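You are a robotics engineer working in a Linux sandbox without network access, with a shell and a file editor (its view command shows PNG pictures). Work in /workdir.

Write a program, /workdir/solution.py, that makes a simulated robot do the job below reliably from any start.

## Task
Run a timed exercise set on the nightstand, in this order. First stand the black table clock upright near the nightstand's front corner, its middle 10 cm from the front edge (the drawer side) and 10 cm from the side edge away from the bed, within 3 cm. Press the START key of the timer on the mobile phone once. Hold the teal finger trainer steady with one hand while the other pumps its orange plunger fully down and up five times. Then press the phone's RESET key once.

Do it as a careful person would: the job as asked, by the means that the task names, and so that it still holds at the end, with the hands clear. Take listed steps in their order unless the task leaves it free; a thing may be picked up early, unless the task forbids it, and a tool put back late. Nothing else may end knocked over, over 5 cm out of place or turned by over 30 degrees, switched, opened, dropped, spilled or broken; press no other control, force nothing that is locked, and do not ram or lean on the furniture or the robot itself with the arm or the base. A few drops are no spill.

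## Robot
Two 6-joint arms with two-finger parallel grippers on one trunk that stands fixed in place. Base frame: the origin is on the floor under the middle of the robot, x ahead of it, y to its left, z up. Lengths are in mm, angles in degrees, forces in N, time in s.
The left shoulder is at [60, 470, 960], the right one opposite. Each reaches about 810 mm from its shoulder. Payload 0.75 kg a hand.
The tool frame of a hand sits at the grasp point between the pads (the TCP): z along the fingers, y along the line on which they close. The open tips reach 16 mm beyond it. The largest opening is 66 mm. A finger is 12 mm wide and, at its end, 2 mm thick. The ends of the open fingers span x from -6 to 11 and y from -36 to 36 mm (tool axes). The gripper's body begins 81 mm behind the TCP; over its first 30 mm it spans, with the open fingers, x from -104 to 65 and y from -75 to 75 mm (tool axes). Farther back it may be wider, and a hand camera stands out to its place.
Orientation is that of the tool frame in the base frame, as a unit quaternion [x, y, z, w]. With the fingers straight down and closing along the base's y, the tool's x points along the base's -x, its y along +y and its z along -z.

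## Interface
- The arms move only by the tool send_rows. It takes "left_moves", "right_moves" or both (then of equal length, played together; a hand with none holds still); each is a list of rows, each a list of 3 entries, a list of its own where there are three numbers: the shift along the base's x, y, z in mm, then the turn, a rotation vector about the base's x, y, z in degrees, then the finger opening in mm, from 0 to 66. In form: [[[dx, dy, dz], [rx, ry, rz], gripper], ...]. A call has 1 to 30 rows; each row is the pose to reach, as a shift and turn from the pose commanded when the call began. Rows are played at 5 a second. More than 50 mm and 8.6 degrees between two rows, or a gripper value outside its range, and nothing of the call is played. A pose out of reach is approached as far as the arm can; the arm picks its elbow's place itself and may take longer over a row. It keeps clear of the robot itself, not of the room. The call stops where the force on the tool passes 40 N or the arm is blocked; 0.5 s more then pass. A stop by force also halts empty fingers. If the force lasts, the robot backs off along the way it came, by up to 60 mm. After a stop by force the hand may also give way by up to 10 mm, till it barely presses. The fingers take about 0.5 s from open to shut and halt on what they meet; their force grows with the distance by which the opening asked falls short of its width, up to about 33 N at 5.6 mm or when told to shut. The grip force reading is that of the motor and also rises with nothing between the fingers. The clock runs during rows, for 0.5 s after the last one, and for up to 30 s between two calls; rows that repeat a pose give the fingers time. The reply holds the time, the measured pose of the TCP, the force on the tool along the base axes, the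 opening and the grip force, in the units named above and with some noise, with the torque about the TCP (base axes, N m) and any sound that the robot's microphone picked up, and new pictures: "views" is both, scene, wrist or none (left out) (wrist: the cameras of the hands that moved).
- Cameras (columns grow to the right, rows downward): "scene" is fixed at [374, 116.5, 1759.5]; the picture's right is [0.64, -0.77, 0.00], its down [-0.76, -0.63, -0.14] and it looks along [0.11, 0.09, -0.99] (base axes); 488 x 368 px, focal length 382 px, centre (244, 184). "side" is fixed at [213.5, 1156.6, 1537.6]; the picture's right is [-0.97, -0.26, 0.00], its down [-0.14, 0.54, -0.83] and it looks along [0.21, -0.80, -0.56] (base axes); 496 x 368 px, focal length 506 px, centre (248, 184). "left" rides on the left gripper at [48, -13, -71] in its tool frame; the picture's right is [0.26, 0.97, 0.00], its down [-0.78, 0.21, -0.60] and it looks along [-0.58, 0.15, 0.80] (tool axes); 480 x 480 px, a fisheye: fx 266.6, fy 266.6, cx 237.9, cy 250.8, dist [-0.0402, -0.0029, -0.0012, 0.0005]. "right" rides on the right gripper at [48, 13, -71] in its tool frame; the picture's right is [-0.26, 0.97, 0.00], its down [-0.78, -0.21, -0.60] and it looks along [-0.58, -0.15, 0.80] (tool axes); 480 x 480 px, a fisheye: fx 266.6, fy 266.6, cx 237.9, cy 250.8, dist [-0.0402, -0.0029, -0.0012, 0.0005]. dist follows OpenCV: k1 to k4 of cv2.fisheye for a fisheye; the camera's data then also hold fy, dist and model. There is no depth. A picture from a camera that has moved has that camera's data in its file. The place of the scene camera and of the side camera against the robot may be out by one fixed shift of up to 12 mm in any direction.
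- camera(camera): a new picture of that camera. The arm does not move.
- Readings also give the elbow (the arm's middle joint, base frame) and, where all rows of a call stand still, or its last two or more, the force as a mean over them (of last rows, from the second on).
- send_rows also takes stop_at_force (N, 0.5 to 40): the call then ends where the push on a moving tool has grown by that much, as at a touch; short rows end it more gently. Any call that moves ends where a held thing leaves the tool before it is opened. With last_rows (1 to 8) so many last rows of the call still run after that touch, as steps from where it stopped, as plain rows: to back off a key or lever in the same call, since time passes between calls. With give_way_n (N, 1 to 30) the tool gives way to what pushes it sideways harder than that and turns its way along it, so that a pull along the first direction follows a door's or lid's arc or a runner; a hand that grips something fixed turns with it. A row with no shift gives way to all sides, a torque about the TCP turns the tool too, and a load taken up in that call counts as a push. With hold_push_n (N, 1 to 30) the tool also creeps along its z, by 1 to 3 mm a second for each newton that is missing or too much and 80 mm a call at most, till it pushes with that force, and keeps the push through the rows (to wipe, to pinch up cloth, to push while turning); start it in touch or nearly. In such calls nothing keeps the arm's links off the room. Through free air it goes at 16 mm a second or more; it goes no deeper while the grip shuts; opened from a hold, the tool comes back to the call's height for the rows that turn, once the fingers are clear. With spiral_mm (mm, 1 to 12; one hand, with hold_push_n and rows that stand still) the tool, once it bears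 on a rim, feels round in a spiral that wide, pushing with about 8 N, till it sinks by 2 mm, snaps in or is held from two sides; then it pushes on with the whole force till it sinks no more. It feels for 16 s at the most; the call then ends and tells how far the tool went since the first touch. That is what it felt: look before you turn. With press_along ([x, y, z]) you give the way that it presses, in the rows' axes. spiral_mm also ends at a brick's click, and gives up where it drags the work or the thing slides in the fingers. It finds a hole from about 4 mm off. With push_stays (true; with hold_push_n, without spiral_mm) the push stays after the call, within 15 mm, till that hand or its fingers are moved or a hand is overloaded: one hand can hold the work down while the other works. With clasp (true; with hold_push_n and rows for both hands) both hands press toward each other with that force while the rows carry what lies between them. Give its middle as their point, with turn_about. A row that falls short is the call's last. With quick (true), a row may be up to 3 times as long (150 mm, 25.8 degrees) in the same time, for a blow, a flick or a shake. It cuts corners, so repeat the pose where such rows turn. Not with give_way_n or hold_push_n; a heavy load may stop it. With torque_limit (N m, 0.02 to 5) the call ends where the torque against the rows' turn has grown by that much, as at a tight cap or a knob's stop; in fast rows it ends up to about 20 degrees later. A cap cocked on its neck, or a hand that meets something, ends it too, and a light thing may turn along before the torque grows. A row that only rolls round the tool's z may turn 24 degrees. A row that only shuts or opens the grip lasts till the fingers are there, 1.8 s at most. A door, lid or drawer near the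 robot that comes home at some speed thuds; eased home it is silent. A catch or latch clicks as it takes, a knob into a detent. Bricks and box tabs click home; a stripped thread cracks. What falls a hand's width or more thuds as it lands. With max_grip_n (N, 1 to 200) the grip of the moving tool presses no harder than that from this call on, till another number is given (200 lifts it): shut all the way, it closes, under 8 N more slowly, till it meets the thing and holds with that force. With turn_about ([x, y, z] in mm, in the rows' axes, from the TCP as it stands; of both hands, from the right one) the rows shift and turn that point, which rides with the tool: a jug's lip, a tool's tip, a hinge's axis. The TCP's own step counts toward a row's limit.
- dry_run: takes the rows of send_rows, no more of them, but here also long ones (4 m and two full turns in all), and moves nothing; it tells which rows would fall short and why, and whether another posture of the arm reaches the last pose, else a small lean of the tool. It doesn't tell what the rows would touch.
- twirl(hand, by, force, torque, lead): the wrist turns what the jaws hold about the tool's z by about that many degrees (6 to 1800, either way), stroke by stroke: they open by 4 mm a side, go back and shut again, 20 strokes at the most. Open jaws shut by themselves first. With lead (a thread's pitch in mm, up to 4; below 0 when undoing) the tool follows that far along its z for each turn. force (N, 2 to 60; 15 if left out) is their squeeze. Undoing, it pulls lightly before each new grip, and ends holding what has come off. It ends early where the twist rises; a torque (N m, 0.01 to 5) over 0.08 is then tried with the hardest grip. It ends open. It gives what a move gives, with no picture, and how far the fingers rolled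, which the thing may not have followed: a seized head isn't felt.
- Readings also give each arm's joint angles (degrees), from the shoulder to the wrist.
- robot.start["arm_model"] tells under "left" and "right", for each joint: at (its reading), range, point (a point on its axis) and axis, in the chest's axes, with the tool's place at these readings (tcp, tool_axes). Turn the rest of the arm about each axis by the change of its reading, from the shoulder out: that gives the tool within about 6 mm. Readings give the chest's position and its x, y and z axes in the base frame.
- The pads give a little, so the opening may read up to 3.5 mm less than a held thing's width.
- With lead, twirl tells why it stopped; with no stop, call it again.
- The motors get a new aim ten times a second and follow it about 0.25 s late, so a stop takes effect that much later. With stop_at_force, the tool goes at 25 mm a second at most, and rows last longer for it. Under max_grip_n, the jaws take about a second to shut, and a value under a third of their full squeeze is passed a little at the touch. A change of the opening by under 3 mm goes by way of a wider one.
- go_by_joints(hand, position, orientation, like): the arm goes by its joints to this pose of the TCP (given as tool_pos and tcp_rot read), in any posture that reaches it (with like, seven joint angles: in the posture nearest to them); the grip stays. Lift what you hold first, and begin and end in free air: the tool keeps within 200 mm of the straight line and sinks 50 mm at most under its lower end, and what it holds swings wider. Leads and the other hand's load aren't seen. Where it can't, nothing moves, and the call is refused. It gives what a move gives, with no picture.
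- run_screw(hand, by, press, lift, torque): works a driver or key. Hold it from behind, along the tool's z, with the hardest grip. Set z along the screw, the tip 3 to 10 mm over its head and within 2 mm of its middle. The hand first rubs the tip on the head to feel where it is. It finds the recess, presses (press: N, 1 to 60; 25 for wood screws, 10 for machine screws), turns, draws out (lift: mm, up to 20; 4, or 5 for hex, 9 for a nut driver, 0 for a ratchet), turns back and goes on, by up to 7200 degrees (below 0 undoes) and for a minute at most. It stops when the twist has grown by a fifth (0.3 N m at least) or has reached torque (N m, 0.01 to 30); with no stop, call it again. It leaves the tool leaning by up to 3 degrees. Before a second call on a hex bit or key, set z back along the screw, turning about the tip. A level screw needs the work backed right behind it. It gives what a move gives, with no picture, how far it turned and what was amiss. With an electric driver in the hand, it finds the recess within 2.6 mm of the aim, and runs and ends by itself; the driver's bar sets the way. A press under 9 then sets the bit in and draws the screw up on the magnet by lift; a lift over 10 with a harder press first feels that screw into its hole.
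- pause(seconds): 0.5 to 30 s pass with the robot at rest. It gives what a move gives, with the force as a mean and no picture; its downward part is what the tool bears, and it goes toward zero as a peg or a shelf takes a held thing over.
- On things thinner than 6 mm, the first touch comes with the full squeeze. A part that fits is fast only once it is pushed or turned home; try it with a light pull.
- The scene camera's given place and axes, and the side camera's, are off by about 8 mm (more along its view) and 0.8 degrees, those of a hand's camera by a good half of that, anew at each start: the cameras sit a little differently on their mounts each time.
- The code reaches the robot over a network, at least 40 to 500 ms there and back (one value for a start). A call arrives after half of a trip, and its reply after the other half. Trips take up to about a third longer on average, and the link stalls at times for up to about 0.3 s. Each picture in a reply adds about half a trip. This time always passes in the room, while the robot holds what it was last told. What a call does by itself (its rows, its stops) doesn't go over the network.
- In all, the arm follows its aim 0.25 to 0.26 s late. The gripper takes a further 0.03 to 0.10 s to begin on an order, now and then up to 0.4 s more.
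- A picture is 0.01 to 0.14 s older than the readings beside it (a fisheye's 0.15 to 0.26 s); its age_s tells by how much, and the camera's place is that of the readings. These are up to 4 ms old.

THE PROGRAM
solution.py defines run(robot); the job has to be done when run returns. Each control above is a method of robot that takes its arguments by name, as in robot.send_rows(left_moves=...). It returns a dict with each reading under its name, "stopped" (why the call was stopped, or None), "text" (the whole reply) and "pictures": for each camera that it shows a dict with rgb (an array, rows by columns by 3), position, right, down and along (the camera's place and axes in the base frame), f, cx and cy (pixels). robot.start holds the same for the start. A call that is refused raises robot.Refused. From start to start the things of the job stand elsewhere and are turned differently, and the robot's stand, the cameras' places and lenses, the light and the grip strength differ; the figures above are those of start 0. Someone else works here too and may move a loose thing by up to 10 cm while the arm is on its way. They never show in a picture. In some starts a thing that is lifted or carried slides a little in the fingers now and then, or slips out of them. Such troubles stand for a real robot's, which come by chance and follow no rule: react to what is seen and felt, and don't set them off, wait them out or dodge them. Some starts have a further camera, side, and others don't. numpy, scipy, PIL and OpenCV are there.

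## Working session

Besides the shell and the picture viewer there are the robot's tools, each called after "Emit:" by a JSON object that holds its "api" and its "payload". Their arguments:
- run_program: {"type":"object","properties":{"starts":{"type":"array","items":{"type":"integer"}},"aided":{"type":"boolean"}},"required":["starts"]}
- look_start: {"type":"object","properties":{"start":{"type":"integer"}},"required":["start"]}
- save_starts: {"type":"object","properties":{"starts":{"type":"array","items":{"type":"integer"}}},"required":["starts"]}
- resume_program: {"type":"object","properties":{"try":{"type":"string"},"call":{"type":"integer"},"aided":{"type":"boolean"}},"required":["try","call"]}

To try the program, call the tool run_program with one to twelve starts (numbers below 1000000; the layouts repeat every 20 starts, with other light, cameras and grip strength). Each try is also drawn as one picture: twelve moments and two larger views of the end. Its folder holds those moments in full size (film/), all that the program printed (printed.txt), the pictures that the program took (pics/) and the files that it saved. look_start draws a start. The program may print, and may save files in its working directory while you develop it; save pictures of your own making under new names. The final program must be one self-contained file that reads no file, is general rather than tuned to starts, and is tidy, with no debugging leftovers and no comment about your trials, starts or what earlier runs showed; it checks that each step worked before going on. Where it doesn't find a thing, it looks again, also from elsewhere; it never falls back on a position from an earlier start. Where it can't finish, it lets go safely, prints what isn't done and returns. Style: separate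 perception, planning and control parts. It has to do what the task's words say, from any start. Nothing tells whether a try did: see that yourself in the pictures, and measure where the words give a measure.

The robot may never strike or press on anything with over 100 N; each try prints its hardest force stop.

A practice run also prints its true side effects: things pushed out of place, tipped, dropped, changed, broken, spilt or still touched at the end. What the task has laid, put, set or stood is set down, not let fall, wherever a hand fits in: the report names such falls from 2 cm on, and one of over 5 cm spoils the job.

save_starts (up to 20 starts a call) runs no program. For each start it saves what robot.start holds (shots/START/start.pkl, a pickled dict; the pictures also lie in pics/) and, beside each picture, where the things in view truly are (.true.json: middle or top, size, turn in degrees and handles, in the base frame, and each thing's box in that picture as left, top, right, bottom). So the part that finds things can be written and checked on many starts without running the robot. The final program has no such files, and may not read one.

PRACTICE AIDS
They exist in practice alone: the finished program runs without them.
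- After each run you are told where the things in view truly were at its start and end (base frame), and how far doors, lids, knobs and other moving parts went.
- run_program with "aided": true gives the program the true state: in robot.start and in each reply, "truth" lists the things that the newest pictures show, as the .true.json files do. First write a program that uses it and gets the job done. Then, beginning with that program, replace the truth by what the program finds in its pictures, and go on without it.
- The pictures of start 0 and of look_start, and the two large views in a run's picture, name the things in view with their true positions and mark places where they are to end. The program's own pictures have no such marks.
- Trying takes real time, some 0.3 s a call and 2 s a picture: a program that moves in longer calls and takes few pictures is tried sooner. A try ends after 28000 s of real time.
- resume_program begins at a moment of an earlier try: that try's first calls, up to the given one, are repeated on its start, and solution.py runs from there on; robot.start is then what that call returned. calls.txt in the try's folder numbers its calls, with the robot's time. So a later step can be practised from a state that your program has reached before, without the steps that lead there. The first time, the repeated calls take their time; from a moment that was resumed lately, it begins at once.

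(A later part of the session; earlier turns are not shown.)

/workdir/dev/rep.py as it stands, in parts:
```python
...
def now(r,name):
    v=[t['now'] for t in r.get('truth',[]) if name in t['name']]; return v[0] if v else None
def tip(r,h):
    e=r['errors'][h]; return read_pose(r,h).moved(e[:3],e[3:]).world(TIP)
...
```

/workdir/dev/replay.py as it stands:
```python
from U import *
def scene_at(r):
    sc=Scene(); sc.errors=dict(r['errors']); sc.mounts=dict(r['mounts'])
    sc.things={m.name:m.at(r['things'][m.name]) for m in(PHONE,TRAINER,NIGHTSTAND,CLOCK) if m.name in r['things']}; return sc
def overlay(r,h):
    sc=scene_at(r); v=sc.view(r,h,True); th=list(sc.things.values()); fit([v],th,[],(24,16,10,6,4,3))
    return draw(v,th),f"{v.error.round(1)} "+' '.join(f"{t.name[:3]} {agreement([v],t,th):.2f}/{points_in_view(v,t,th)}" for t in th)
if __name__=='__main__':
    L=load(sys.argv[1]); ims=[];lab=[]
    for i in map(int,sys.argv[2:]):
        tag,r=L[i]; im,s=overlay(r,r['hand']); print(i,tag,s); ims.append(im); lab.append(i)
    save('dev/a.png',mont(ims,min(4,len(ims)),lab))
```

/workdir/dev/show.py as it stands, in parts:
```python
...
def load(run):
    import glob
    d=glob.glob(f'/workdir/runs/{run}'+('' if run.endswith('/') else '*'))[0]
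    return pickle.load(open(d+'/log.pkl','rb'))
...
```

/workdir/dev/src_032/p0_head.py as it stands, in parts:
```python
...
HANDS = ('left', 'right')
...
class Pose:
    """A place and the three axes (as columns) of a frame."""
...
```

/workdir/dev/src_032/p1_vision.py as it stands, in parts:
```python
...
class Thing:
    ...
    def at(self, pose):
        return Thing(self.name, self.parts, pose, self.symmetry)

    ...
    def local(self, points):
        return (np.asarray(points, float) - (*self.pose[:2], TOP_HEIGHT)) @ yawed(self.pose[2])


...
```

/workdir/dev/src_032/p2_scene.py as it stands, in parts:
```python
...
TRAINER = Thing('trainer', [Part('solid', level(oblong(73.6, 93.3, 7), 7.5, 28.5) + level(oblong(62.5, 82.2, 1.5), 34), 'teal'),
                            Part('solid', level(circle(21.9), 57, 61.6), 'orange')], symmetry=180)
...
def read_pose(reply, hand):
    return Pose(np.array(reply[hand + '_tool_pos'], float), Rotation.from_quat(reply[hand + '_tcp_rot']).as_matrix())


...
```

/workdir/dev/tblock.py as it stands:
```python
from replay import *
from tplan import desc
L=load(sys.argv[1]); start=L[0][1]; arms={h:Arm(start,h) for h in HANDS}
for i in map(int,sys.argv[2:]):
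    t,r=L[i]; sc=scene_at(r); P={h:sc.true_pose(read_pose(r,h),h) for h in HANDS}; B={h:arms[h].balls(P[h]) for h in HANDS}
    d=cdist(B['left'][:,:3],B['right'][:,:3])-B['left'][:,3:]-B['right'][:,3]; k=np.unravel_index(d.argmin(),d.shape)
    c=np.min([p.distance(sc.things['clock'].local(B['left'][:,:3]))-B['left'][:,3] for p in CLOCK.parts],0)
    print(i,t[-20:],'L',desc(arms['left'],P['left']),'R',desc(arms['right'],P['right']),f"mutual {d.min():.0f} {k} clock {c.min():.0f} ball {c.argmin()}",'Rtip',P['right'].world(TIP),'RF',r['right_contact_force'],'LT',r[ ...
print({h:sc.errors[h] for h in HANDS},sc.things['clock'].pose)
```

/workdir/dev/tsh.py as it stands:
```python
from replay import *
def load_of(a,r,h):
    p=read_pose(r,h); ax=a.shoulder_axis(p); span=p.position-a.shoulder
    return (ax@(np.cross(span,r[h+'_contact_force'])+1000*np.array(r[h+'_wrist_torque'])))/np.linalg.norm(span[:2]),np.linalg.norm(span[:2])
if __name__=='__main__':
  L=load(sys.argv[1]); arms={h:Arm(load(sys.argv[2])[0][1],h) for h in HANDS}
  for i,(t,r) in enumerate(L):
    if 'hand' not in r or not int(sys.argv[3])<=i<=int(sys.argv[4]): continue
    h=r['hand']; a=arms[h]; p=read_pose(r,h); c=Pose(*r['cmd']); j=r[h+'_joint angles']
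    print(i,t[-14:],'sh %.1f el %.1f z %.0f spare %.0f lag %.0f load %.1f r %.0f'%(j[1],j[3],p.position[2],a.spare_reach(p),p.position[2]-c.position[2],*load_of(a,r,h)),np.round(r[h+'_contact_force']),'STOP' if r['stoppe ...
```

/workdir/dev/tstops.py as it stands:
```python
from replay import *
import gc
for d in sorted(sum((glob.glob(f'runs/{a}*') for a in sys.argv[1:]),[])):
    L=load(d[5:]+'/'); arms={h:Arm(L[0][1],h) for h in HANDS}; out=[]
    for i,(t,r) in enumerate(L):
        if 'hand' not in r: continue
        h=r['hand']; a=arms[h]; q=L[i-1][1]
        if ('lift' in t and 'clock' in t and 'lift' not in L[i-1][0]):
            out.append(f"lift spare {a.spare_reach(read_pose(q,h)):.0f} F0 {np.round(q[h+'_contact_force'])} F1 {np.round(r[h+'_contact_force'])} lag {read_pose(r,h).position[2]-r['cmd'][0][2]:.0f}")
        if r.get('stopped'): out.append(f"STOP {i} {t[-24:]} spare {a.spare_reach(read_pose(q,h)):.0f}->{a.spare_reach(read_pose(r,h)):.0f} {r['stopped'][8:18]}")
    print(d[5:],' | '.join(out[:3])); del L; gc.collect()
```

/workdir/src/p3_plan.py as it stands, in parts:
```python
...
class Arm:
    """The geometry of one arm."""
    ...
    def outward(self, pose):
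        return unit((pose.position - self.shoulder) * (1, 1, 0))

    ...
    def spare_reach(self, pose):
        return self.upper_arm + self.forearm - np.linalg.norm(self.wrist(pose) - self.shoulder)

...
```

Emit:
{"api": "run_program", "payload": {"starts": [61,87,75,85,69,71,83,73,76,79,72,86], "aided": true}}

```text
start 61: the program ran to its end; ended at 229 s after 119 calls; force stops 0; side effects: none; picture: runs/037_start61/film.png
truly, at the start (base frame, mm): table clock middle [551.0, 15.0, 802.0], turned -149.0 degrees; nightstand top top [523.0, 297.0, 735.0], turned -135.0 degrees; phone start key middle [565.0, 137.0, 745.0], slid to -0.0 (shut 0.0, open 1.0); finger press trainer middle [433.0, 47.0, 752.0], turned -131.0 degrees; trainer plunger middle [433.0, 47.0, 788.0], slid to -0.0 (shut 0.0, open 15.0); phone reset key middle [584.0, 157.0, 745.0], slid to -0.0 (shut 0.0, open 1.0); mobile phone middle [537.0, 184.0, 740.0], turned -45.0 degrees; bedside lamp switch middle [673.0, 232.0, 782.0], slid to -0.0 (shut 0.0, open 4.0); bedside lamp middle [764.0, 212.0, 1132.0], turned -135.0 degrees
truly, at the end (base frame, mm): table clock middle [368.0, 166.0, 802.0], turned -135.0 degrees; nightstand top top [523.0, 297.0, 735.0], turned -135.0 degrees; phone start key middle [564.0, 137.0, 745.0], slid to -0.0 (shut 0.0, open 1.0); finger press trainer middle [433.0, 47.0, 752.0], turned -131.0 degrees; trainer plunger middle [433.0, 47.0, 788.0], slid to -0.0 (shut 0.0, open 15.0); phone reset key middle [584.0, 157.0, 745.0], slid to -0.0 (shut 0.0, open 1.0)
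truly, parts that move: phone start key slides from 0 (shut) to 1 (open) mm: -0 at the start, -0 to 1 on the way, -0 at the end; trainer plunger slides from 0 (shut) to 15 (open) mm: -0 at the start, -0 to 15 on the way, -0 at the end; phone reset key slides from 0 (shut) to 1 (open) mm: -0 at the start, -0 to 1 on the way, -0 at the end; bedside lamp switch slides from 0 (shut) to 4 (open) mm: -0 at the start, -0 to -0 on the way, -0 at the end; top nightstand drawer slides from 0 (shut) to 330 (open) mm: 0 at the start, 0 to 0 on the way, 0 at the end

start 87: the program ran to its end; ended at 197 s after 115 calls; force stops 0; side effects: none; picture: runs/037_start87/film.png
truly, at the start (base frame, mm): table clock middle [560.0, -1.0, 802.0], turned -149.0 degrees; nightstand top top [523.0, 297.0, 735.0], turned -135.0 degrees; phone start key middle [565.0, 137.0, 745.0], slid to -0.0 (shut 0.0, open 1.0); finger press trainer middle [456.0, 56.0, 752.0], turned -103.0 degrees; trainer plunger middle [456.0, 56.0, 788.0], slid to -0.0 (shut 0.0, open 15.0); phone reset key middle [584.0, 157.0, 745.0], slid to -0.0 (shut 0.0, open 1.0); mobile phone middle [537.0, 184.0, 740.0], turned -45.0 degrees; bedside lamp switch middle [673.0, 232.0, 782.0], slid to -0.0 (shut 0.0, open 4.0); bedside lamp middle [764.0, 212.0, 1132.0], turned -135.0 degrees
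truly, at the end (base frame, mm): table clock middle [368.0, 167.0, 802.0], turned -125.0 degrees; nightstand top top [523.0, 297.0, 735.0], turned -135.0 degrees; phone start key middle [564.0, 137.0, 745.0], slid to -0.0 (shut 0.0, open 1.0); finger press trainer middle [456.0, 56.0, 752.0], turned -103.0 degrees; trainer plunger middle [456.0, 56.0, 788.0], slid to -0.0 (shut 0.0, open 15.0); phone reset key middle [584.0, 157.0, 745.0], slid to -0.0 (shut 0.0, open 1.0); mobile phone middle [537.0, 184.0, 740.0], turned -45.0 degrees
truly, parts that move: phone start key slides from 0 (shut) to 1 (open) mm: -0 at the start, -0 to 1 on the way, -0 at the end; trainer plunger slides from 0 (shut) to 15 (open) mm: -0 at the start, -0 to 15 on the way, -0 at the end; phone reset key slides from 0 (shut) to 1 (open) mm: -0 at the start, -0 to 1 on the way, -0 at the end; bedside lamp switch slides from 0 (shut) to 4 (open) mm: -0 at the start, -0 to -0 on the way, -0 at the end; top nightstand drawer slides from 0 (shut) to 330 (open) mm: 0 at the start, 0 to 0 on the way, 0 at the end

start 75: the program ran to its end; ended at 193 s after 115 calls; force stops 0; side effects: none; picture: runs/037_start75/film.png
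truly, at the start (base frame, mm): table clock middle [556.0, 8.0, 802.0], turned -149.0 degrees; nightstand top top [523.0, 297.0, 735.0], turned -135.0 degrees; phone start key middle [565.0, 137.0, 745.0], slid to -0.0 (shut 0.0, open 1.0); finger press trainer middle [460.0, 50.0, 752.0], turned -34.0 degrees; trainer plunger middle [460.0, 50.0, 788.0], slid to -0.0 (shut 0.0, open 15.0); phone reset key middle [584.0, 157.0, 745.0], slid to -0.0 (shut 0.0, open 1.0); mobile phone middle [537.0, 184.0, 740.0], turned -45.0 degrees; bedside lamp switch middle [673.0, 232.0, 782.0], slid to -0.0 (shut 0.0, open 4.0); bedside lamp middle [764.0, 212.0, 1132.0], turned -135.0 degrees
truly, at the end (base frame, mm): table clock middle [364.0, 164.0, 802.0], turned -137.0 degrees; nightstand top top [523.0, 297.0, 735.0], turned -135.0 degrees; phone start key middle [564.0, 137.0, 745.0], slid to -0.0 (shut 0.0, open 1.0); finger press trainer middle [461.0, 51.0, 752.0], turned -34.0 degrees; trainer plunger middle [461.0, 51.0, 788.0], slid to -0.0 (shut 0.0, open 15.0); phone reset key middle [584.0, 157.0, 745.0], slid to -0.0 (shut 0.0, open 1.0)
truly, parts that move: phone start key slides from 0 (shut) to 1 (open) mm: -0 at the start, -0 to 1 on the way, -0 at the end; trainer plunger slides from 0 (shut) to 15 (open) mm: -0 at the start, -0 to 15 on the way, -0 at the end; phone reset key slides from 0 (shut) to 1 (open) mm: -0 at the start, -0 to 1 on the way, -0 at the end; bedside lamp switch slides from 0 (shut) to 4 (open) mm: -0 at the start, -0 to -0 on the way, -0 at the end; top nightstand drawer slides from 0 (shut) to 330 (open) mm: 0 at the start, 0 to 0 on the way, 0 at the end

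start 85: the program ran to its end; ended at 228 s after 104 calls; force stops 0; side effects: none; picture: runs/037_start85/film.png
truly, at the start (base frame, mm): table clock middle [605.0, -39.0, 802.0], turned -149.0 degrees; nightstand top top [594.0, 297.0, 735.0], turned -135.0 degrees; phone start key middle [635.0, 137.0, 745.0], slid to -0.0 (shut 0.0, open 1.0); finger press trainer middle [499.0, 42.0, 752.0], turned -27.0 degrees; trainer plunger middle [499.0, 42.0, 788.0], slid to -0.0 (shut 0.0, open 15.0); phone reset key middle [655.0, 157.0, 745.0], slid to -0.0 (shut 0.0, open 1.0); mobile phone middle [608.0, 184.0, 740.0], turned -45.0 degrees
truly, at the end (base frame, mm): table clock middle [436.0, 166.0, 802.0], turned -130.0 degrees; nightstand top top [594.0, 297.0, 735.0], turned -135.0 degrees; phone start key middle [635.0, 137.0, 745.0], slid to -0.0 (shut 0.0, open 1.0); finger press trainer middle [499.0, 42.0, 752.0], turned -27.0 degrees; trainer plunger middle [499.0, 42.0, 788.0], slid to -0.0 (shut 0.0, open 15.0); phone reset key middle [655.0, 156.0, 745.0], slid to -0.0 (shut 0.0, open 1.0)
truly, parts that move: phone start key slides from 0 (shut) to 1 (open) mm: -0 at the start, -0 to 1 on the way, -0 at the end; trainer plunger slides from 0 (shut) to 15 (open) mm: -0 at the start, -0 to 15 on the way, -0 at the end; phone reset key slides from 0 (shut) to 1 (open) mm: -0 at the start, -0 to 1 on the way, -0 at the end; bedside lamp switch slides from 0 (shut) to 4 (open) mm: -0 at the start, -0 to -0 on the way, -0 at the end; top nightstand drawer slides from 0 (shut) to 330 (open) mm: 0 at the start, 0 to 0 on the way, 0 at the end

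start 69: the program ran to its end; ended at 234 s after 119 calls; force stops 0; side effects: none; picture: runs/037_start69/film.png
truly, at the start (base frame, mm): table clock middle [543.0, -61.0, 802.0], turned -149.0 degrees; nightstand top top [559.0, 262.0, 735.0], turned -135.0 degrees; phone start key middle [600.0, 101.0, 745.0], slid to -0.0 (shut 0.0, open 1.0); finger press trainer middle [473.0, 15.0, 752.0], turned 152.0 degrees; trainer plunger middle [473.0, 15.0, 788.0], slid to -0.0 (shut 0.0, open 15.0); phone reset key middle [620.0, 121.0, 745.0], slid to -0.0 (shut 0.0, open 1.0); mobile phone middle [573.0, 148.0, 740.0], turned -45.0 degrees; bedside lamp switch middle [709.0, 197.0, 782.0], slid to -0.0 (shut 0.0, open 4.0); bedside lamp middle [799.0, 177.0, 1132.0], turned -135.0 degrees
truly, at the end (base frame, mm): table clock middle [400.0, 135.0, 802.0], turned -139.0 degrees; nightstand top top [559.0, 262.0, 735.0], turned -135.0 degrees; phone start key middle [600.0, 101.0, 745.0], slid to -0.0 (shut 0.0, open 1.0); finger press trainer middle [473.0, 15.0, 752.0], turned 152.0 degrees; trainer plunger middle [473.0, 15.0, 788.0], slid to -0.0 (shut 0.0, open 15.0); phone reset key middle [620.0, 121.0, 745.0], slid to -0.0 (shut 0.0, open 1.0)
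truly, parts that move: phone start key slides from 0 (shut) to 1 (open) mm: -0 at the start, -0 to 0.9 on the way, -0 at the end; trainer plunger slides from 0 (shut) to 15 (open) mm: -0 at the start, -0 to 15 on the way, -0 at the end; phone reset key slides from 0 (shut) to 1 (open) mm: -0 at the start, -0 to 1 on the way, -0 at the end; bedside lamp switch slides from 0 (shut) to 4 (open) mm: -0 at the start, -0 to -0 on the way, -0 at the end; top nightstand drawer slides from 0 (shut) to 330 (open) mm: 0 at the start, 0 to 0 on the way, 0 at the end

start 71: the program ran to its end; ended at 184 s after 109 calls; force stops 0; side effects: none; picture: runs/037_start71/film.png
truly, at the start (base frame, mm): table clock middle [513.0, 23.0, 802.0], turned -149.0 degrees; nightstand top top [488.0, 332.0, 735.0], turned -135.0 degrees; phone start key middle [529.0, 172.0, 745.0], slid to -0.0 (shut 0.0, open 1.0); finger press trainer middle [409.0, 82.0, 752.0], turned 132.0 degrees; trainer plunger middle [409.0, 82.0, 788.0], slid to -0.0 (shut 0.0, open 15.0); phone reset key middle [549.0, 192.0, 745.0], slid to -0.0 (shut 0.0, open 1.0); bedside lamp middle [728.0, 248.0, 1132.0], turned -135.0 degrees; bedside lamp switch middle [638.0, 267.0, 782.0], slid to -0.0 (shut 0.0, open 4.0); mobile phone middle [502.0, 219.0, 740.0], turned -45.0 degrees
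truly, at the end (base frame, mm): table clock middle [330.0, 205.0, 802.0], turned -120.0 degrees; nightstand top top [488.0, 332.0, 735.0], turned -135.0 degrees; phone start key middle [529.0, 172.0, 745.0], slid to -0.0 (shut 0.0, open 1.0); finger press trainer middle [409.0, 82.0, 752.0], turned 132.0 degrees; trainer plunger middle [409.0, 82.0, 788.0], slid to -0.0 (shut 0.0, open 15.0); phone reset key middle [549.0, 192.0, 745.0], slid to -0.0 (shut 0.0, open 1.0); mobile phone middle [502.0, 219.0, 740.0], turned -45.0 degrees
truly, parts that move: phone start key slides from 0 (shut) to 1 (open) mm: -0 at the start, -0 to 1 on the way, -0 at the end; trainer plunger slides from 0 (shut) to 15 (open) mm: -0 at the start, -0 to 15 on the way, -0 at the end; phone reset key slides from 0 (shut) to 1 (open) mm: -0 at the start, -0 to 1 on the way, -0 at the end; bedside lamp switch slides from 0 (shut) to 4 (open) mm: -0 at the start, -0 to -0 on the way, -0 at the end; top nightstand drawer slides from 0 (shut) to 330 (open) mm: 0 at the start, 0 to 0 on the way, 0 at the end

start 83: the program ran to its end; ended at 192 s after 107 calls; force stops 0; side effects: none; picture: runs/037_start83/film.png
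truly, at the start (base frame, mm): table clock middle [560.0, -72.0, 802.0], turned -149.0 degrees; nightstand top top [523.0, 226.0, 735.0], turned -135.0 degrees; phone start key middle [565.0, 66.0, 745.0], slid to -0.0 (shut 0.0, open 1.0); finger press trainer middle [463.0, 1.0, 752.0], turned 120.0 degrees; trainer plunger middle [463.0, 1.0, 788.0], slid to -0.0 (shut 0.0, open 15.0); phone reset key middle [584.0, 86.0, 745.0], slid to -0.0 (shut 0.0, open 1.0); mobile phone middle [537.0, 113.0, 740.0], turned -45.0 degrees
truly, at the end (base frame, mm): table clock middle [365.0, 106.0, 802.0], turned -147.0 degrees; nightstand top top [523.0, 226.0, 735.0], turned -135.0 degrees; phone start key middle [564.0, 66.0, 745.0], slid to -0.0 (shut 0.0, open 1.0); finger press trainer middle [463.0, 1.0, 752.0], turned 120.0 degrees; trainer plunger middle [463.0, 1.0, 788.0], slid to -0.0 (shut 0.0, open 15.0); phone reset key middle [584.0, 86.0, 745.0], slid to -0.0 (shut 0.0, open 1.0); mobile phone middle [537.0, 113.0, 740.0], turned -45.0 degrees
truly, parts that move: phone start key slides from 0 (shut) to 1 (open) mm: -0 at the start, -0 to 1 on the way, -0 at the end; trainer plunger slides from 0 (shut) to 15 (open) mm: -0 at the start, -0 to 15 on the way, -0 at the end; phone reset key slides from 0 (shut) to 1 (open) mm: -0 at the start, -0 to 1 on the way, -0 at the end; bedside lamp switch slides from 0 (shut) to 4 (open) mm: -0 at the start, -0 to -0 on the way, -0 at the end; top nightstand drawer slides from 0 (shut) to 330 (open) mm: 0 at the start, 0 to 0 on the way, 0 at the end

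start 73: the program ran to its end; ended at 190 s after 111 calls; force stops 0; side effects: none; picture: runs/037_start73/film.png
truly, at the start (base frame, mm): table clock middle [518.0, 22.0, 802.0], turned -149.0 degrees; nightstand top top [488.0, 332.0, 735.0], turned -135.0 degrees; phone start key middle [529.0, 172.0, 745.0], slid to -0.0 (shut 0.0, open 1.0); finger press trainer middle [450.0, 115.0, 752.0], turned 49.0 degrees; trainer plunger middle [450.0, 115.0, 788.0], slid to -0.0 (shut 0.0, open 15.0); phone reset key middle [549.0, 192.0, 745.0], slid to -0.0 (shut 0.0, open 1.0); mobile phone middle [502.0, 219.0, 740.0], turned -45.0 degrees; bedside lamp middle [728.0, 248.0, 1132.0], turned -135.0 degrees; bedside lamp switch middle [638.0, 267.0, 782.0], slid to -0.0 (shut 0.0, open 4.0)
truly, at the end (base frame, mm): table clock middle [331.0, 197.0, 802.0], turned -132.0 degrees; nightstand top top [488.0, 332.0, 735.0], turned -135.0 degrees; phone start key middle [529.0, 172.0, 745.0], slid to -0.0 (shut 0.0, open 1.0); finger press trainer middle [450.0, 115.0, 752.0], turned 49.0 degrees; trainer plunger middle [450.0, 115.0, 788.0], slid to -0.0 (shut 0.0, open 15.0); phone reset key middle [549.0, 192.0, 745.0], slid to -0.0 (shut 0.0, open 1.0); mobile phone middle [502.0, 219.0, 740.0], turned -45.0 degrees
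truly, parts that move: phone start key slides from 0 (shut) to 1 (open) mm: -0 at the start, -0 to 1 on the way, -0 at the end; trainer plunger slides from 0 (shut) to 15 (open) mm: -0 at the start, -0 to 15 on the way, -0 at the end; phone reset key slides from 0 (shut) to 1 (open) mm: -0 at the start, -0 to 1 on the way, -0 at the end; bedside lamp switch slides from 0 (shut) to 4 (open) mm: -0 at the start, -0 to -0 on the way, -0 at the end; top nightstand drawer slides from 0 (shut) to 330 (open) mm: 0 at the start, 0 to 0 on the way, 0 at the end

start 76: the program ran to its end; ended at 210 s after 115 calls; force stops 1, the hardest at 40 N; side effects: none; picture: runs/037_start76/film.png
truly, at the start (base frame, mm): table clock middle [541.0, -83.0, 802.0], turned -149.0 degrees; nightstand top top [559.0, 262.0, 735.0], turned -135.0 degrees; phone start key middle [600.0, 101.0, 745.0], slid to -0.0 (shut 0.0, open 1.0); finger press trainer middle [475.0, -20.0, 752.0], turned -44.0 degrees; trainer plunger middle [475.0, -20.0, 788.0], slid to -0.0 (shut 0.0, open 15.0); phone reset key middle [620.0, 121.0, 745.0], slid to -0.0 (shut 0.0, open 1.0); mobile phone middle [573.0, 148.0, 740.0], turned -45.0 degrees
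truly, at the end (base frame, mm): table clock middle [402.0, 143.0, 802.0], turned -139.0 degrees; nightstand top top [559.0, 262.0, 735.0], turned -135.0 degrees; phone start key middle [600.0, 102.0, 745.0], slid to -0.0 (shut 0.0, open 1.0); finger press trainer middle [475.0, -20.0, 752.0], turned -44.0 degrees; trainer plunger middle [475.0, -20.0, 788.0], slid to -0.0 (shut 0.0, open 15.0); phone reset key middle [620.0, 121.0, 745.0], slid to -0.0 (shut 0.0, open 1.0)
truly, parts that move: phone start key slides from 0 (shut) to 1 (open) mm: -0 at the start, -0 to 1 on the way, -0 at the end; trainer plunger slides from 0 (shut) to 15 (open) mm: -0 at the start, -0 to 15 on the way, -0 at the end; phone reset key slides from 0 (shut) to 1 (open) mm: -0 at the start, -0 to 1 on the way, -0 at the end; bedside lamp switch slides from 0 (shut) to 4 (open) mm: -0 at the start, -0 to -0 on the way, -0 at the end; top nightstand drawer slides from 0 (shut) to 330 (open) mm: 0 at the start, 0 to 0 on the way, 0 at the end

start 79: the program ran to its end; ended at 196 s after 115 calls; force stops 0; side effects: none; picture: runs/037_start79/film.png
truly, at the start (base frame, mm): table clock middle [524.0, -42.0, 802.0], turned -149.0 degrees; nightstand top top [488.0, 262.0, 735.0], turned -135.0 degrees; phone start key middle [529.0, 102.0, 745.0], slid to -0.0 (shut 0.0, open 1.0); finger press trainer middle [437.0, 21.0, 752.0], turned 56.0 degrees; trainer plunger middle [437.0, 21.0, 788.0], slid to -0.0 (shut 0.0, open 15.0); phone reset key middle [549.0, 121.0, 745.0], slid to -0.0 (shut 0.0, open 1.0); mobile phone middle [502.0, 149.0, 740.0], turned -45.0 degrees; bedside lamp switch middle [638.0, 197.0, 782.0], slid to -0.0 (shut 0.0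, open 4.0); bedside lamp middle [728.0, 177.0, 1132.0], turned -135.0 degrees
truly, at the end (base frame, mm): table clock middle [325.0, 132.0, 802.0], turned -124.0 degrees; nightstand top top [488.0, 262.0, 735.0], turned -135.0 degrees; phone start key middle [529.0, 102.0, 745.0], slid to -0.0 (shut 0.0, open 1.0); finger press trainer middle [437.0, 21.0, 752.0], turned 56.0 degrees; trainer plunger middle [437.0, 21.0, 788.0], slid to -0.0 (shut 0.0, open 15.0); phone reset key middle [549.0, 122.0, 745.0], slid to -0.0 (shut 0.0, open 1.0); mobile phone middle [502.0, 149.0, 740.0], turned -45.0 degrees
truly, parts that move: phone start key slides from 0 (shut) to 1 (open) mm: -0 at the start, -0 to 1 on the way, -0 at the end; trainer plunger slides from 0 (shut) to 15 (open) mm: -0 at the start, -0 to 15 on the way, -0 at the end; phone reset key slides from 0 (shut) to 1 (open) mm: -0 at the start, -0 to 1 on the way, -0 at the end; bedside lamp switch slides from 0 (shut) to 4 (open) mm: -0 at the start, -0 to -0 on the way, -0 at the end; top nightstand drawer slides from 0 (shut) to 330 (open) mm: 0 at the start, 0 to 0 on the way, 0 at the end

start 72: the program ran to its end; ended at 217 s after 125 calls; force stops 0; side effects: none; picture: runs/037_start72/film.png
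truly, at the start (base frame, mm): table clock middle [511.0, -18.0, 802.0], turned -149.0 degrees; nightstand top top [523.0, 297.0, 735.0], turned -135.0 degrees; phone start key middle [565.0, 137.0, 745.0], slid to -0.0 (shut 0.0, open 1.0); finger press trainer middle [460.0, 78.0, 752.0], turned -135.0 degrees; trainer plunger middle [460.0, 78.0, 788.0], slid to -0.0 (shut 0.0, open 15.0); phone reset key middle [584.0, 157.0, 745.0], slid to -0.0 (shut 0.0, open 1.0); mobile phone middle [537.0, 184.0, 740.0], turned -45.0 degrees; bedside lamp switch middle [673.0, 232.0, 782.0], slid to -0.0 (shut 0.0, open 4.0); bedside lamp middle [764.0, 212.0, 1132.0], turned -135.0 degrees; top nightstand drawer middle [586.0, 253.0, 600.0], slid to 0.0 (shut 0.0, open 330.0)
truly, at the end (base frame, mm): table clock middle [368.0, 163.0, 802.0], turned -138.0 degrees; nightstand top top [523.0, 297.0, 735.0], turned -135.0 degrees; phone start key middle [564.0, 137.0, 745.0], slid to -0.0 (shut 0.0, open 1.0); finger press trainer middle [460.0, 78.0, 752.0], turned -135.0 degrees; trainer plunger middle [460.0, 78.0, 788.0], slid to -0.0 (shut 0.0, open 15.0); phone reset key middle [584.0, 157.0, 745.0], slid to -0.0 (shut 0.0, open 1.0); mobile phone middle [537.0, 184.0, 740.0], turned -45.0 degrees
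truly, parts that move: phone start key slides from 0 (shut) to 1 (open) mm: -0 at the start, -0 to 1 on the way, -0 at the end; trainer plunger slides from 0 (shut) to 15 (open) mm: -0 at the start, -0 to 15 on the way, -0 at the end; phone reset key slides from 0 (shut) to 1 (open) mm: -0 at the start, -0 to 1 on the way, -0 at the end; bedside lamp switch slides from 0 (shut) to 4 (open) mm: -0 at the start, -0 to -0 on the way, -0 at the end; top nightstand drawer slides from 0 (shut) to 330 (open) mm: 0 at the start, 0 to 0 on the way, 0 at the end
Setback: the clock or a thing beside it is not where it was.

start 86: the program ran to its end; ended at 210 s after 113 calls; force stops 0; side effects: none; picture: runs/037_start86/film.png
truly, at the start (base frame, mm): table clock middle [464.0, -13.0, 802.0], turned -149.0 degrees; nightstand top top [488.0, 332.0, 735.0], turned -135.0 degrees; phone start key middle [529.0, 172.0, 745.0], slid to -0.0 (shut 0.0, open 1.0); finger press trainer middle [404.0, 93.0, 752.0], turned 148.0 degrees; trainer plunger middle [404.0, 93.0, 788.0], slid to -0.0 (shut 0.0, open 15.0); phone reset key middle [549.0, 192.0, 745.0], slid to -0.0 (shut 0.0, open 1.0); mobile phone middle [502.0, 219.0, 740.0], turned -45.0 degrees; bedside lamp switch middle [638.0, 267.0, 782.0], slid to -0.0 (shut 0.0, open 4.0); bedside lamp middle [728.0, 248.0, 1132.0], turned -135.0 degrees
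truly, at the end (base frame, mm): table clock middle [336.0, 211.0, 802.0], turned -121.0 degrees; nightstand top top [488.0, 332.0, 735.0], turned -135.0 degrees; phone start key middle [529.0, 172.0, 745.0], slid to -0.0 (shut 0.0, open 1.0); finger press trainer middle [404.0, 93.0, 752.0], turned 148.0 degrees; trainer plunger middle [404.0, 93.0, 788.0], slid to -0.0 (shut 0.0, open 15.0); phone reset key middle [549.0, 192.0, 745.0], slid to -0.0 (shut 0.0, open 1.0); mobile phone middle [502.0, 219.0, 740.0], turned -45.0 degrees
truly, parts that move: phone start key slides from 0 (shut) to 1 (open) mm: -0 at the start, -0 to 1 on the way, -0 at the end; trainer plunger slides from 0 (shut) to 15 (open) mm: -0 at the start, -0 to 15 on the way, -0 at the end; phone reset key slides from 0 (shut) to 1 (open) mm: -0 at the start, -0 to 1 on the way, -0 at the end; bedside lamp switch slides from 0 (shut) to 4 (open) mm: -0 at the start, -0 to -0 on the way, -0 at the end; top nightstand drawer slides from 0 (shut) to 330 (open) mm: 0 at the start, 0 to 0 on the way, 0 at the end
```

```bash
cd /workdir; python dev/rep.py 037 | cut -c1-200; python dev/tstops.py 037
```

```text
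037_start61/ maxF 28@pump 
  START clicks 1+0 park 3.5 at[-2.1  0.2 -0.6] 16s nudges 0 sunk 0.4 key 0.7->1.0 bar False 
  RESET clicks 1+0 park 4.5 at[-3.9  1.6 -0.3] 29s nudges 0 sunk 0.4 key 0.7->1.0 bar True 
  pump 14.1 15 15 -0 15 -0 15 -0 15 -0 15 -0 bottom 783.4 holdFz 12..15 z 768 done 40s
037_start69/ maxF 35@exerc 
  START clicks 1+0 park 4.5 at[-2.4 -1.7 -0.9] 30s nudges 0 sunk 0.3 key 0.6->0.9 bar False 
  RESET clicks 1+0 park 0.4 at[-3.1  0.7 -0.7] 16s nudges 0 sunk 0.5 key 0.6->1.0 bar True 
  pump 11.1 13.6 15 15 -0 15 -0 15 -0 15 -0 15 -0 bottom 782.7 holdFz 14..16 z 770 done 41s
037_start71/ maxF 29@exerc 
  START clicks 1+0 park 1.8 at[-0.7 -0.2 -0.8] 18s nudges 0 sunk 0.4 key 0.6->1.0 bar False 
  RESET clicks 1+0 park 0.1 at[-2.4  1.4 -0.7] 12s nudges 1 sunk 0.7 key 0.7->1.0 bar True 
  pump 14.7 15 -0 15 -0 15 -0 15 -0 15 -0 bottom 783.5 holdFz 12..14 z 769 done 32s
037_start72/ maxF 26@exerc 
  START clicks 1+0 park 2.6 at[-1.8 -0.2 -0.4] 12s nudges 0 sunk 0.5 key 0.7->1.0 bar False 
  RESET clicks 1+0 park 4.6 at[-4.3  1.4  0.1] 16s nudges 0 sunk 0.5 key 0.6->1.0 bar True 
  pump 13.7 15 15 -0 15 -0 15 -0 15 -0 15 -0 bottom 783.3 holdFz 12..13 z 769 done 35s
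037_start73/ maxF 34@exerc 
  START clicks 1+0 park 2.1 at[-0.8 -0.6  0.2] 9s nudges 0 sunk 0.3 key 0.7->1.0 bar None 
  RESET clicks 1+0 park 1.6 at[-2.2  0.1  0.2] 14s nudges 0 sunk 0.4 key 0.7->1.0 bar True 
  pump 15 15 -0 15 -0 15 -0 15 -0 15 -0 bottom 785.1 holdFz 12..13 z 769 done 34s
037_start75/ maxF 31@exerc 
  START clicks 1+0 park 3.4 at[-4.6  1.4 -0.2] 14s nudges 0 sunk 0.4 key 0.7->1.0 bar False 
  RESET clicks 1+0 park 2.4 at[-1.4 -0.9 -0.4] 21s nudges 0 sunk 0.3 key 0.7->1.0 bar True 
  pump 13.7 15 15 -0 15 -0 15 -0 15 -0 15 -0 bottom 783.8 holdFz 14..18 z 769 done 34s
037_start76/ maxF 28@lift 
  START clicks 1+0 park 2.7 at[-1.8 -0.2 -0.6] 13s nudges 0 sunk 0.3 key 0.8->1.0 bar False 
  RESET clicks 1+0 park 2.1 at[-2.3  2.8 -0.5] 13s nudges 0 sunk 0.3 key 0.7->1.0 bar True 
  pump 12 12.9 14.5 15 15 -0 10.3 10.7 10.5 10.5 11.1 12.8 15 15 -0 15 -0 -0 15 -0 15 -0 -0 bottom 783.6 holdFz -1..15 z 770 done 51s 
  ! 69 exercise/pump stopped in row 5 (left hand): the force on the tool passed its limit at 40 N (th None 
037_start79/ maxF 30@exerc 
  START clicks 1+1 park 2.4 at[-2.1  1.  -0.1] 16s nudges 0 sunk 0.3 key 0.7->1.0 bar False 
  RESET clicks 1+0 park 2.6 at[-1.6 -0.4 -0.3] 16s nudges 0 sunk 0.5 key 0.6->1.0 bar True 
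  pump 14.3 15 -0 15 -0 14.1 15 15 -0 15 -0 15 -0 bottom 784.0 holdFz 13..16 z 768 done 37s
037_start83/ maxF 33@exerc 
  START clicks 1+0 park 3.8 at[-3.4 -1.4  0.5] 12s nudges 0 sunk 0.5 key 0.7->1.0 bar None 
  RESET clicks 1+0 park 2.0 at[-2.1 -1.5 -0.2] 9s nudges 0 sunk 0.5 key 0.7->1.0 bar True 
  pump 12.3 15 15 -0 15 -0 15 -0 15 -0 15 -0 bottom 784.0 holdFz 16..18 z 769 done 35s
037_start85/ maxF 30@lift 
  START clicks 1+0 park 2.5 at[-2.7 -2.4 -0.2] 9s nudges 0 sunk 0.4 key 0.8->1.0 bar False 
  RESET clicks 1+0 park 2.2 at[-2.7 -0.2 -0.3] 11s nudges 0 sunk 0.4 key 0.8->1.0 bar True 
  pump 14.8 15 -0 15 -0 13.4 15 15 -0 15 -0 15 -0 bottom 784.6 holdFz 11..15 z 769 done 46s
037_start86/ maxF 29@pump 
  START clicks 1+0 park 1.9 at[-4.1  1.7 -1. ] 19s nudges 0 sunk 0.1 key 0.7->1.0 bar False 
  RESET clicks 1+1 park 1.8 at[-1.7 -0.6 -0.3] 22s nudges 0 sunk 0.3 key 0.6->1.0 bar True 
  pump 15 15 -0 15 -0 15 -0 15 -0 15 -0 bottom 784.3 holdFz 12..14 z 769 done 35s
037_start87/ maxF 27@exerc 
  START clicks 1+0 park 3.8 at[-0.4  0.  -0.1] 21s nudges 0 sunk 0.6 key 0.6->1.0 bar False 
  RESET clicks 1+0 park 2.9 at[-2.8  0.6 -0.2] 16s nudges 0 sunk 0.3 key 0.8->1.0 bar True 
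  pump 14.2 15 15 -0 15 -0 15 -0 15 -0 15 -0 bottom 784.8 holdFz 11..14 z 771 done 34s
037_start61 lift spare 88 F0 [-6. -6.  6.] F1 [  6.   9. -14.] lag -50
037_start69 lift spare 134 F0 [-5. -4.  6.] F1 [  5.   6. -12.] lag -48
037_start71 lift spare 98 F0 [-5. -8.  7.] F1 [  2.   3. -13.] lag -51
037_start72 lift spare 131 F0 [-10.  -8.   7.] F1 [  6.  10. -14.] lag -44
037_start73 lift spare 97 F0 [-9. -9.  6.] F1 [  6.   8. -13.] lag -50
037_start75 lift spare 90 F0 [-10.  -8.   6.] F1 [ 13.  13. -14.] lag -48
037_start76 lift spare 153 F0 [ -9. -10.   4.] F1 [  5.   6. -12.] lag -42 | STOP 69 exercise/pump spare 74->72 in row 5 (
037_start79 lift spare 95 F0 [-9. -7.  5.] F1 [ 10.   9. -11.] lag -45
037_start83 lift spare 138 F0 [-12.  -8.   6.] F1 [  2.   4. -13.] lag -50
037_start85 lift spare 87 F0 [-13. -10.   6.] F1 [ 13.  10. -14.] lag -50
037_start86 lift spare 151 F0 [-5. -5.  5.] F1 [  9.  12. -14.] lag -42
037_start87 lift spare 90 F0 [-9. -9.  8.] F1 [  5.   7. -14.] lag -51
```

```bash
cd /workdir; cat > dev/tpump.py <<'E'
from rep import *
from tsh import load_of
L=load(sys.argv[1]); arms={h:Arm(L[0][1],h) for h in HANDS}
for i,(t,r) in enumerate(L):
    if 'pump' not in t and not ('pump' in L[min(i+1,len(L)-1)][0]): continue
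    h='left'; a=arms[h]; p=read_pose(r,h); c=Pose(*r['cmd']); tr=TRAINER.at(r['things']['trainer'])
    print(i,'%.1f'%r['time'],t[-10:],'tip',tr.local(tip(r,h)).round(1),'spare %.0f lag %.0f rad %.1f load %.0f'%(a.spare_reach(p),p.position[2]-c.position[2],a.outward(p)@(p.position-c.position),load_of(a,r,h)[0]),np.round(r[h+'_contact_force']),now(r,'plunger'),'| R',np.round(r['right_contact_force']),'%.1f'%tip(r,'right')[2],'STOP' if r['stopped'] else '')
E
python dev/tpump.py 037_start76/; python dev/tblock.py 037_start76/ 69 72; python dev/tpump.py 031_start55/; python dev/tpump.py 037_start85/
```

```text
62 127.9 /aim/steer tip [-8.9  2.  95. ] spare 71 lag -9 rad -4.3 load -2 [-16.  18.   1.] -0.0 | R [-2. -2. 14.] 769.0 
63 129.6 rcise/pump tip [-2.3  0.8 51.7] spare 71 lag 16 rad 6.4 load 11 [-9. 11. 13.] 12.0 | R [-2. -2. 14.] 769.0 
64 130.7 /pump/sink tip [-2.3  0.8 50.9] spare 71 lag 21 rad 9.4 load 15 [ 3. -5. 14.] 12.9 | R [-3. -2. 15.] 769.0 
65 131.8 /pump/sink tip [-2.3  0.8 49.4] spare 71 lag 26 rad 11.0 load 19 [ 5. -7. 18.] 14.5 | R [-1. -2. 15.] 769.0 
66 132.9 /pump/sink tip [-2.4  0.9 48.7] spare 72 lag 31 rad 12.9 load 22 [ 5. -8. 20.] 15.0 | R [-1. -2. 14.] 768.9 
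67 134.0 /pump/sink tip [-2.4  0.9 48.6] spare 72 lag 37 rad 14.6 load 19 [-8. 12. 22.] 15.0 | R [-2. -1. 15.] 768.9 
68 135.7 lift/swing tip [-3.1  0.5 76. ] spare 74 lag -35 rad -6.8 load -1 [ 16. -21.  -6.] -0.0 | R [-1. -2. 15.] 769.0 
69 137.9 rcise/pump tip [-0.8 -0.3 53.9] spare 72 lag 40 rad 12.5 load 2 [-7.  9.  4.] 10.3 | R [-2. -2.  1.] 769.0 STOP
70 139.0 /pump/sink tip [-1.  -0.2 53.4] spare 72 lag -14 rad -1.9 load 5 [-2.  2.  5.] 10.7 | R [-0. -1.  0.] 769.1 
71 140.1 /pump/sink tip [-1.1 -0.3 53.6] spare 73 lag -8 rad -0.5 load 8 [-2.  2.  9.] 10.5 | R [-1.  0.  1.] 769.1 
72 141.2 /pump/sink tip [-1.1 -0.3 53.5] spare 73 lag -2 rad 0.8 load 12 [ 1. -1. 12.] 10.5 | R [-1. -0. -0.] 769.2 
73 142.3 /pump/sink tip [-1.  -0.1 53.1] spare 72 lag 3 rad 2.2 load 10 [-6.  6. 13.] 11.1 | R [-1. -1. -1.] 769.2 
74 143.4 /pump/sink tip [-1.1  0.  51.3] spare 73 lag 7 rad 4.4 load 15 [ 4. -5. 15.] 12.8 | R [-1.  0. -0.] 769.2 
75 144.6 /pump/sink tip [-1.1  0.  49.1] spare 73 lag 11 rad 6.0 load 16 [-2.  3. 18.] 15.0 | R [-0. -1. -0.] 769.2 
76 145.7 /pump/sink tip [-1.2  0.  49. ] spare 73 lag 17 rad 7.6 load 18 [-6.  7. 21.] 15.0 | R [-0. -0. -0.] 769.2 
77 147.4 lift/swing tip [-3.7  0.2 68.3] spare 73 lag -43 rad -6.3 load -3 [ 16. -18.  -8.] -0.0 | R [-1. -0. -1.] 769.3 
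78 149.1 rcise/pump tip [-0.6 -0.9 49. ] spare 73 lag 15 rad 6.4 load 14 [-11.  14.  18.] 15.0 | R [-0. -0. -0.] 769.3 
79 150.8 lift/swing tip [-3.4 -1.1 67.5] spare 74 lag -43 rad -6.7 load -1 [ 17. -19.  -6.] -0.0 | R [-0. -0. -1.] 769.7 
80 151.9 lift/swing tip [-3.4 -0.  72.7] spare 74 lag -44 rad -7.4 load -5 [ 10. -12.  -8.] -0.0 | R [-0. -1.  0.] 769.7 
81 153.6 rcise/pump tip [ 0.4 -1.1 48.7] spare 74 lag 15 rad 7.3 load 16 [-4.  7. 19.] 15.0 | R [-1. -1.  1.] 769.7 
82 155.3 lift/swing tip [-1.5 -1.  68.3] spare 75 lag -43 rad -6.7 load -1 [ 17. -20.  -6.] -0.0 | R [-0.  0. -0.] 769.7 
83 157.0 rcise/pump tip [ 0.7  0.1 49. ] spare 74 lag 15 rad 7.6 load 14 [-6.  9. 17.] 15.0 | R [-0.  0. -1.] 769.7 
84 158.7 lift/swing tip [ 0.6 -0.4 67.7] spare 76 lag -43 rad -8.1 load -4 [ 6. -8. -7.] -0.0 | R [-0.  1.  0.] 769.7 
85 159.8 lift/swing tip [-1.5 -0.3 73.9] spare 76 lag -42 rad -7.0 load -1 [ 18. -21.  -5.] -0.0 | R [0. 0. 0.] 769.7 
69 exercise/pump L h-50(-1) t31 r-0 sp63 b35 R h86(42) t48 r51 sp117 b39 mutual 24 (np.int64(2), np.int64(6)) clock 39 ball 21 Rtip [473.59 -51.59 769.02] RF [-2.1, -1.5, 1.0] LT [-0.09, -0.2, -0.01] [([402.0, 143.0, 802.0], -139.0, 0)]
72 exercise/pump/sink L h-50(-1) t31 r0 sp64 b34 R h86(42) t48 r51 sp116 b39 mutual 24 (np.int64(2), np.int64(6)) clock 38 ball 21 Rtip [473.66 -51.66 769.19] RF [-0.8, -0.1, -0.1] LT [0.38, 0.39, 0.07] [([402.0, 143.0, 802.0], -139.0, 0)]
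{'left': array([13.56, 12.02, -4.21,  1.76,  2.68, -0.73]), 'right': array([20.17, -5.2 ,  9.47,  4.01,  3.84, -6.2 ])} [402.67 146.25  41.32]
71 140.8 cise/hover tip [-7.9 -2.5 97.9] spare 125 lag -6 rad -2.0 load 0 [-12.  12.   3.] -0.0 | R [-4. -4. 13.] 769.7 
72 142.5 rcise/pump tip [ 3.  -0.9 50.3] spare 125 lag 18 rad 8.3 load 16 [ 4. -3. 15.] 13.5 | R [-3. -4. 15.] 769.6 
73 143.7 sink/swing tip [ 3.  -0.9 48.7] spare 125 lag 23 rad 10.2 load 16 [-4.  5. 18.] 15.0 | R [-4. -4. 13.] 769.6 
74 144.9 sink/swing tip [ 3.  -0.8 48.6] spare 124 lag 29 rad 12.2 load 19 [-10.   9.  22.] 15.0 | R [-3. -3. 14.] 769.6 
75 146.4 lift/swing tip [ 0.4  2.4 78.6] spare 127 lag -32 rad -7.1 load -6 [10. -8. -8.] -0.0 | R [-3. -2. 13.] 769.7 
76 148.1 rcise/pump tip [ 5.9  1.7 48.2] spare 127 lag 26 rad 9.2 load 20 [-10.   8.  24.] 15.0 | R [-2. -3. 13.] 769.6 
77 149.7 lift/swing tip [ 1.6  2.6 79.3] spare 129 lag -31 rad -8.2 load -5 [ 9. -8. -8.] -0.0 | R [-2. -3. 13.] 769.8 
78 151.5 rcise/pump tip [ 5.2  1.  53. ] spare 128 lag 31 rad 9.5 load 4 [-2.  3.  5.] 10.8 | R [ 2.  1. -1.] 769.9 STOP
99 192.1 /aim/steer tip [-8.9  0.8 96.7] spare 122 lag -8 rad -5.2 load -0 [-12.  11.   2.] -0.0 | R [-3. -3. 14.] 769.5 
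100 193.8 rcise/pump tip [-0.6 -0.2 50.5] spare 120 lag 18 rad 6.3 load 14 [-3.  4. 16.] 13.3 | R [-2. -1. 14.] 769.5 
101 195.0 sink/swing tip [-0.9 -0.4 48.6] spare 119 lag 22 rad 8.5 load 19 [ 0.  2. 20.] 15.0 | R [-2. -2. 13.] 769.4 
102 196.2 sink/swing tip [-1.1 -0.4 48.5] spare 118 lag 28 rad 10.6 load 19 [-13.  12.  24.] 15.0 | R [-2. -1. 13.] 769.4 
103 197.8 lift/swing tip [-4.   0.3 76.1] spare 120 lag -34 rad -8.3 load -10 [  1.   0. -10.] -0.0 | R [-6. -4. 15.] 769.4 
104 199.5 rcise/pump tip [-0.5 -0.4 48.7] spare 119 lag 26 rad 9.3 load 18 [-11.  10.  21.] 15.0 | R [-5. -5. 14.] 769.3 
105 201.0 lift/swing tip [-3.4  1.1 80.3] spare 122 lag -30 rad -8.9 load -7 [ 6. -4. -9.] -0.0 | R [-4. -3. 14.] 769.4 
106 202.8 rcise/pump tip [ 0.7  0.1 48.6] spare 119 lag 26 rad 8.3 load 21 [-7.  9. 24.] 15.0 | R [-4. -2. 13.] 769.3 
107 204.4 lift/swing tip [-6.   1.3 79.7] spare 120 lag -31 rad -6.3 load -4 [13. -9. -7.] -0.0 | R [-5. -2. 13.] 769.4 
63 148.1 /aim/steer tip [-9.1  3.1 94.3] spare 45 lag -10 rad -5.2 load -4 [-19.  17.   0.] -0.0 | R [-5. -4. 13.] 769.4 
64 150.2 rcise/pump tip [-1.6  1.6 50.1] spare 43 lag 14 rad 7.1 load 12 [-8.  8. 16.] 14.8 | R [-5. -4. 13.] 769.3 
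65 151.6 /pump/sink tip [-1.6  1.5 49.8] spare 44 lag 20 rad 9.8 load 14 [-8.  7. 16.] 15.0 | R [-5. -3. 13.] 769.2 
66 153.6 lift/swing tip [-2.8  1.9 76.6] spare 47 lag -35 rad -7.8 load 1 [ 23. -19.  -5.] -0.0 | R [-5. -2. 15.] 769.3 
67 155.5 rcise/pump tip [ 1.5  0.3 49.8] spare 44 lag 18 rad 6.1 load 12 [-16.  14.  17.] 15.0 | R [-3. -2. 12.] 769.2 
68 157.5 lift/swing tip [-3.8  1.3 77.5] spare 46 lag -34 rad -7.0 load 0 [ 23. -18.  -6.] -0.0 | R [-3. -3. 12.] 769.3 
69 159.5 rcise/pump tip [ 0.9  0.8 51.6] spare 47 lag 20 rad 9.1 load 13 [-3.  5. 15.] 13.4 | R [-3. -2. 11.] 769.4 
70 160.8 /pump/sink tip [ 0.8  0.8 50. ] spare 47 lag 24 rad 11.2 load 17 [-2.  3. 18.] 15.0 | R [-3. -2. 12.] 769.3 
71 162.2 /pump/sink tip [ 0.7  0.8 49.9] spare 47 lag 30 rad 13.1 load 16 [-13.  11.  20.] 15.0 | R [-2. -2. 12.] 769.3 
72 164.2 lift/swing tip [-2.   1.2 76.5] spare 48 lag -35 rad -6.0 load -2 [ 13. -12.  -6.] -0.0 | R [-2. -1. 12.] 769.3 
73 166.1 rcise/pump tip [ 3.2 -0.8 49.6] spare 48 lag 28 rad 9.8 load 18 [-10.  10.  22.] 15.0 | R [-1. -1. 12.] 769.2 
74 168.1 lift/swing tip [ 1.4  0.6 73.1] spare 49 lag -39 rad -9.2 load -6 [ 5. -4. -7.] -0.0 | R [-2. -1. 12.] 769.3 
75 170.1 rcise/pump tip [ 4.8 -0.1 49.9] spare 50 lag 28 rad 9.9 load 19 [-3.  3. 21.] 15.0 | R [-1. -0. 12.] 769.3 
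76 172.0 lift/swing tip [ 1.5  0.4 74.5] spare 50 lag -37 rad -8.0 load -8 [ 1. -0. -8.] -0.0 | R [-1. -1. 12.] 769.3 
```

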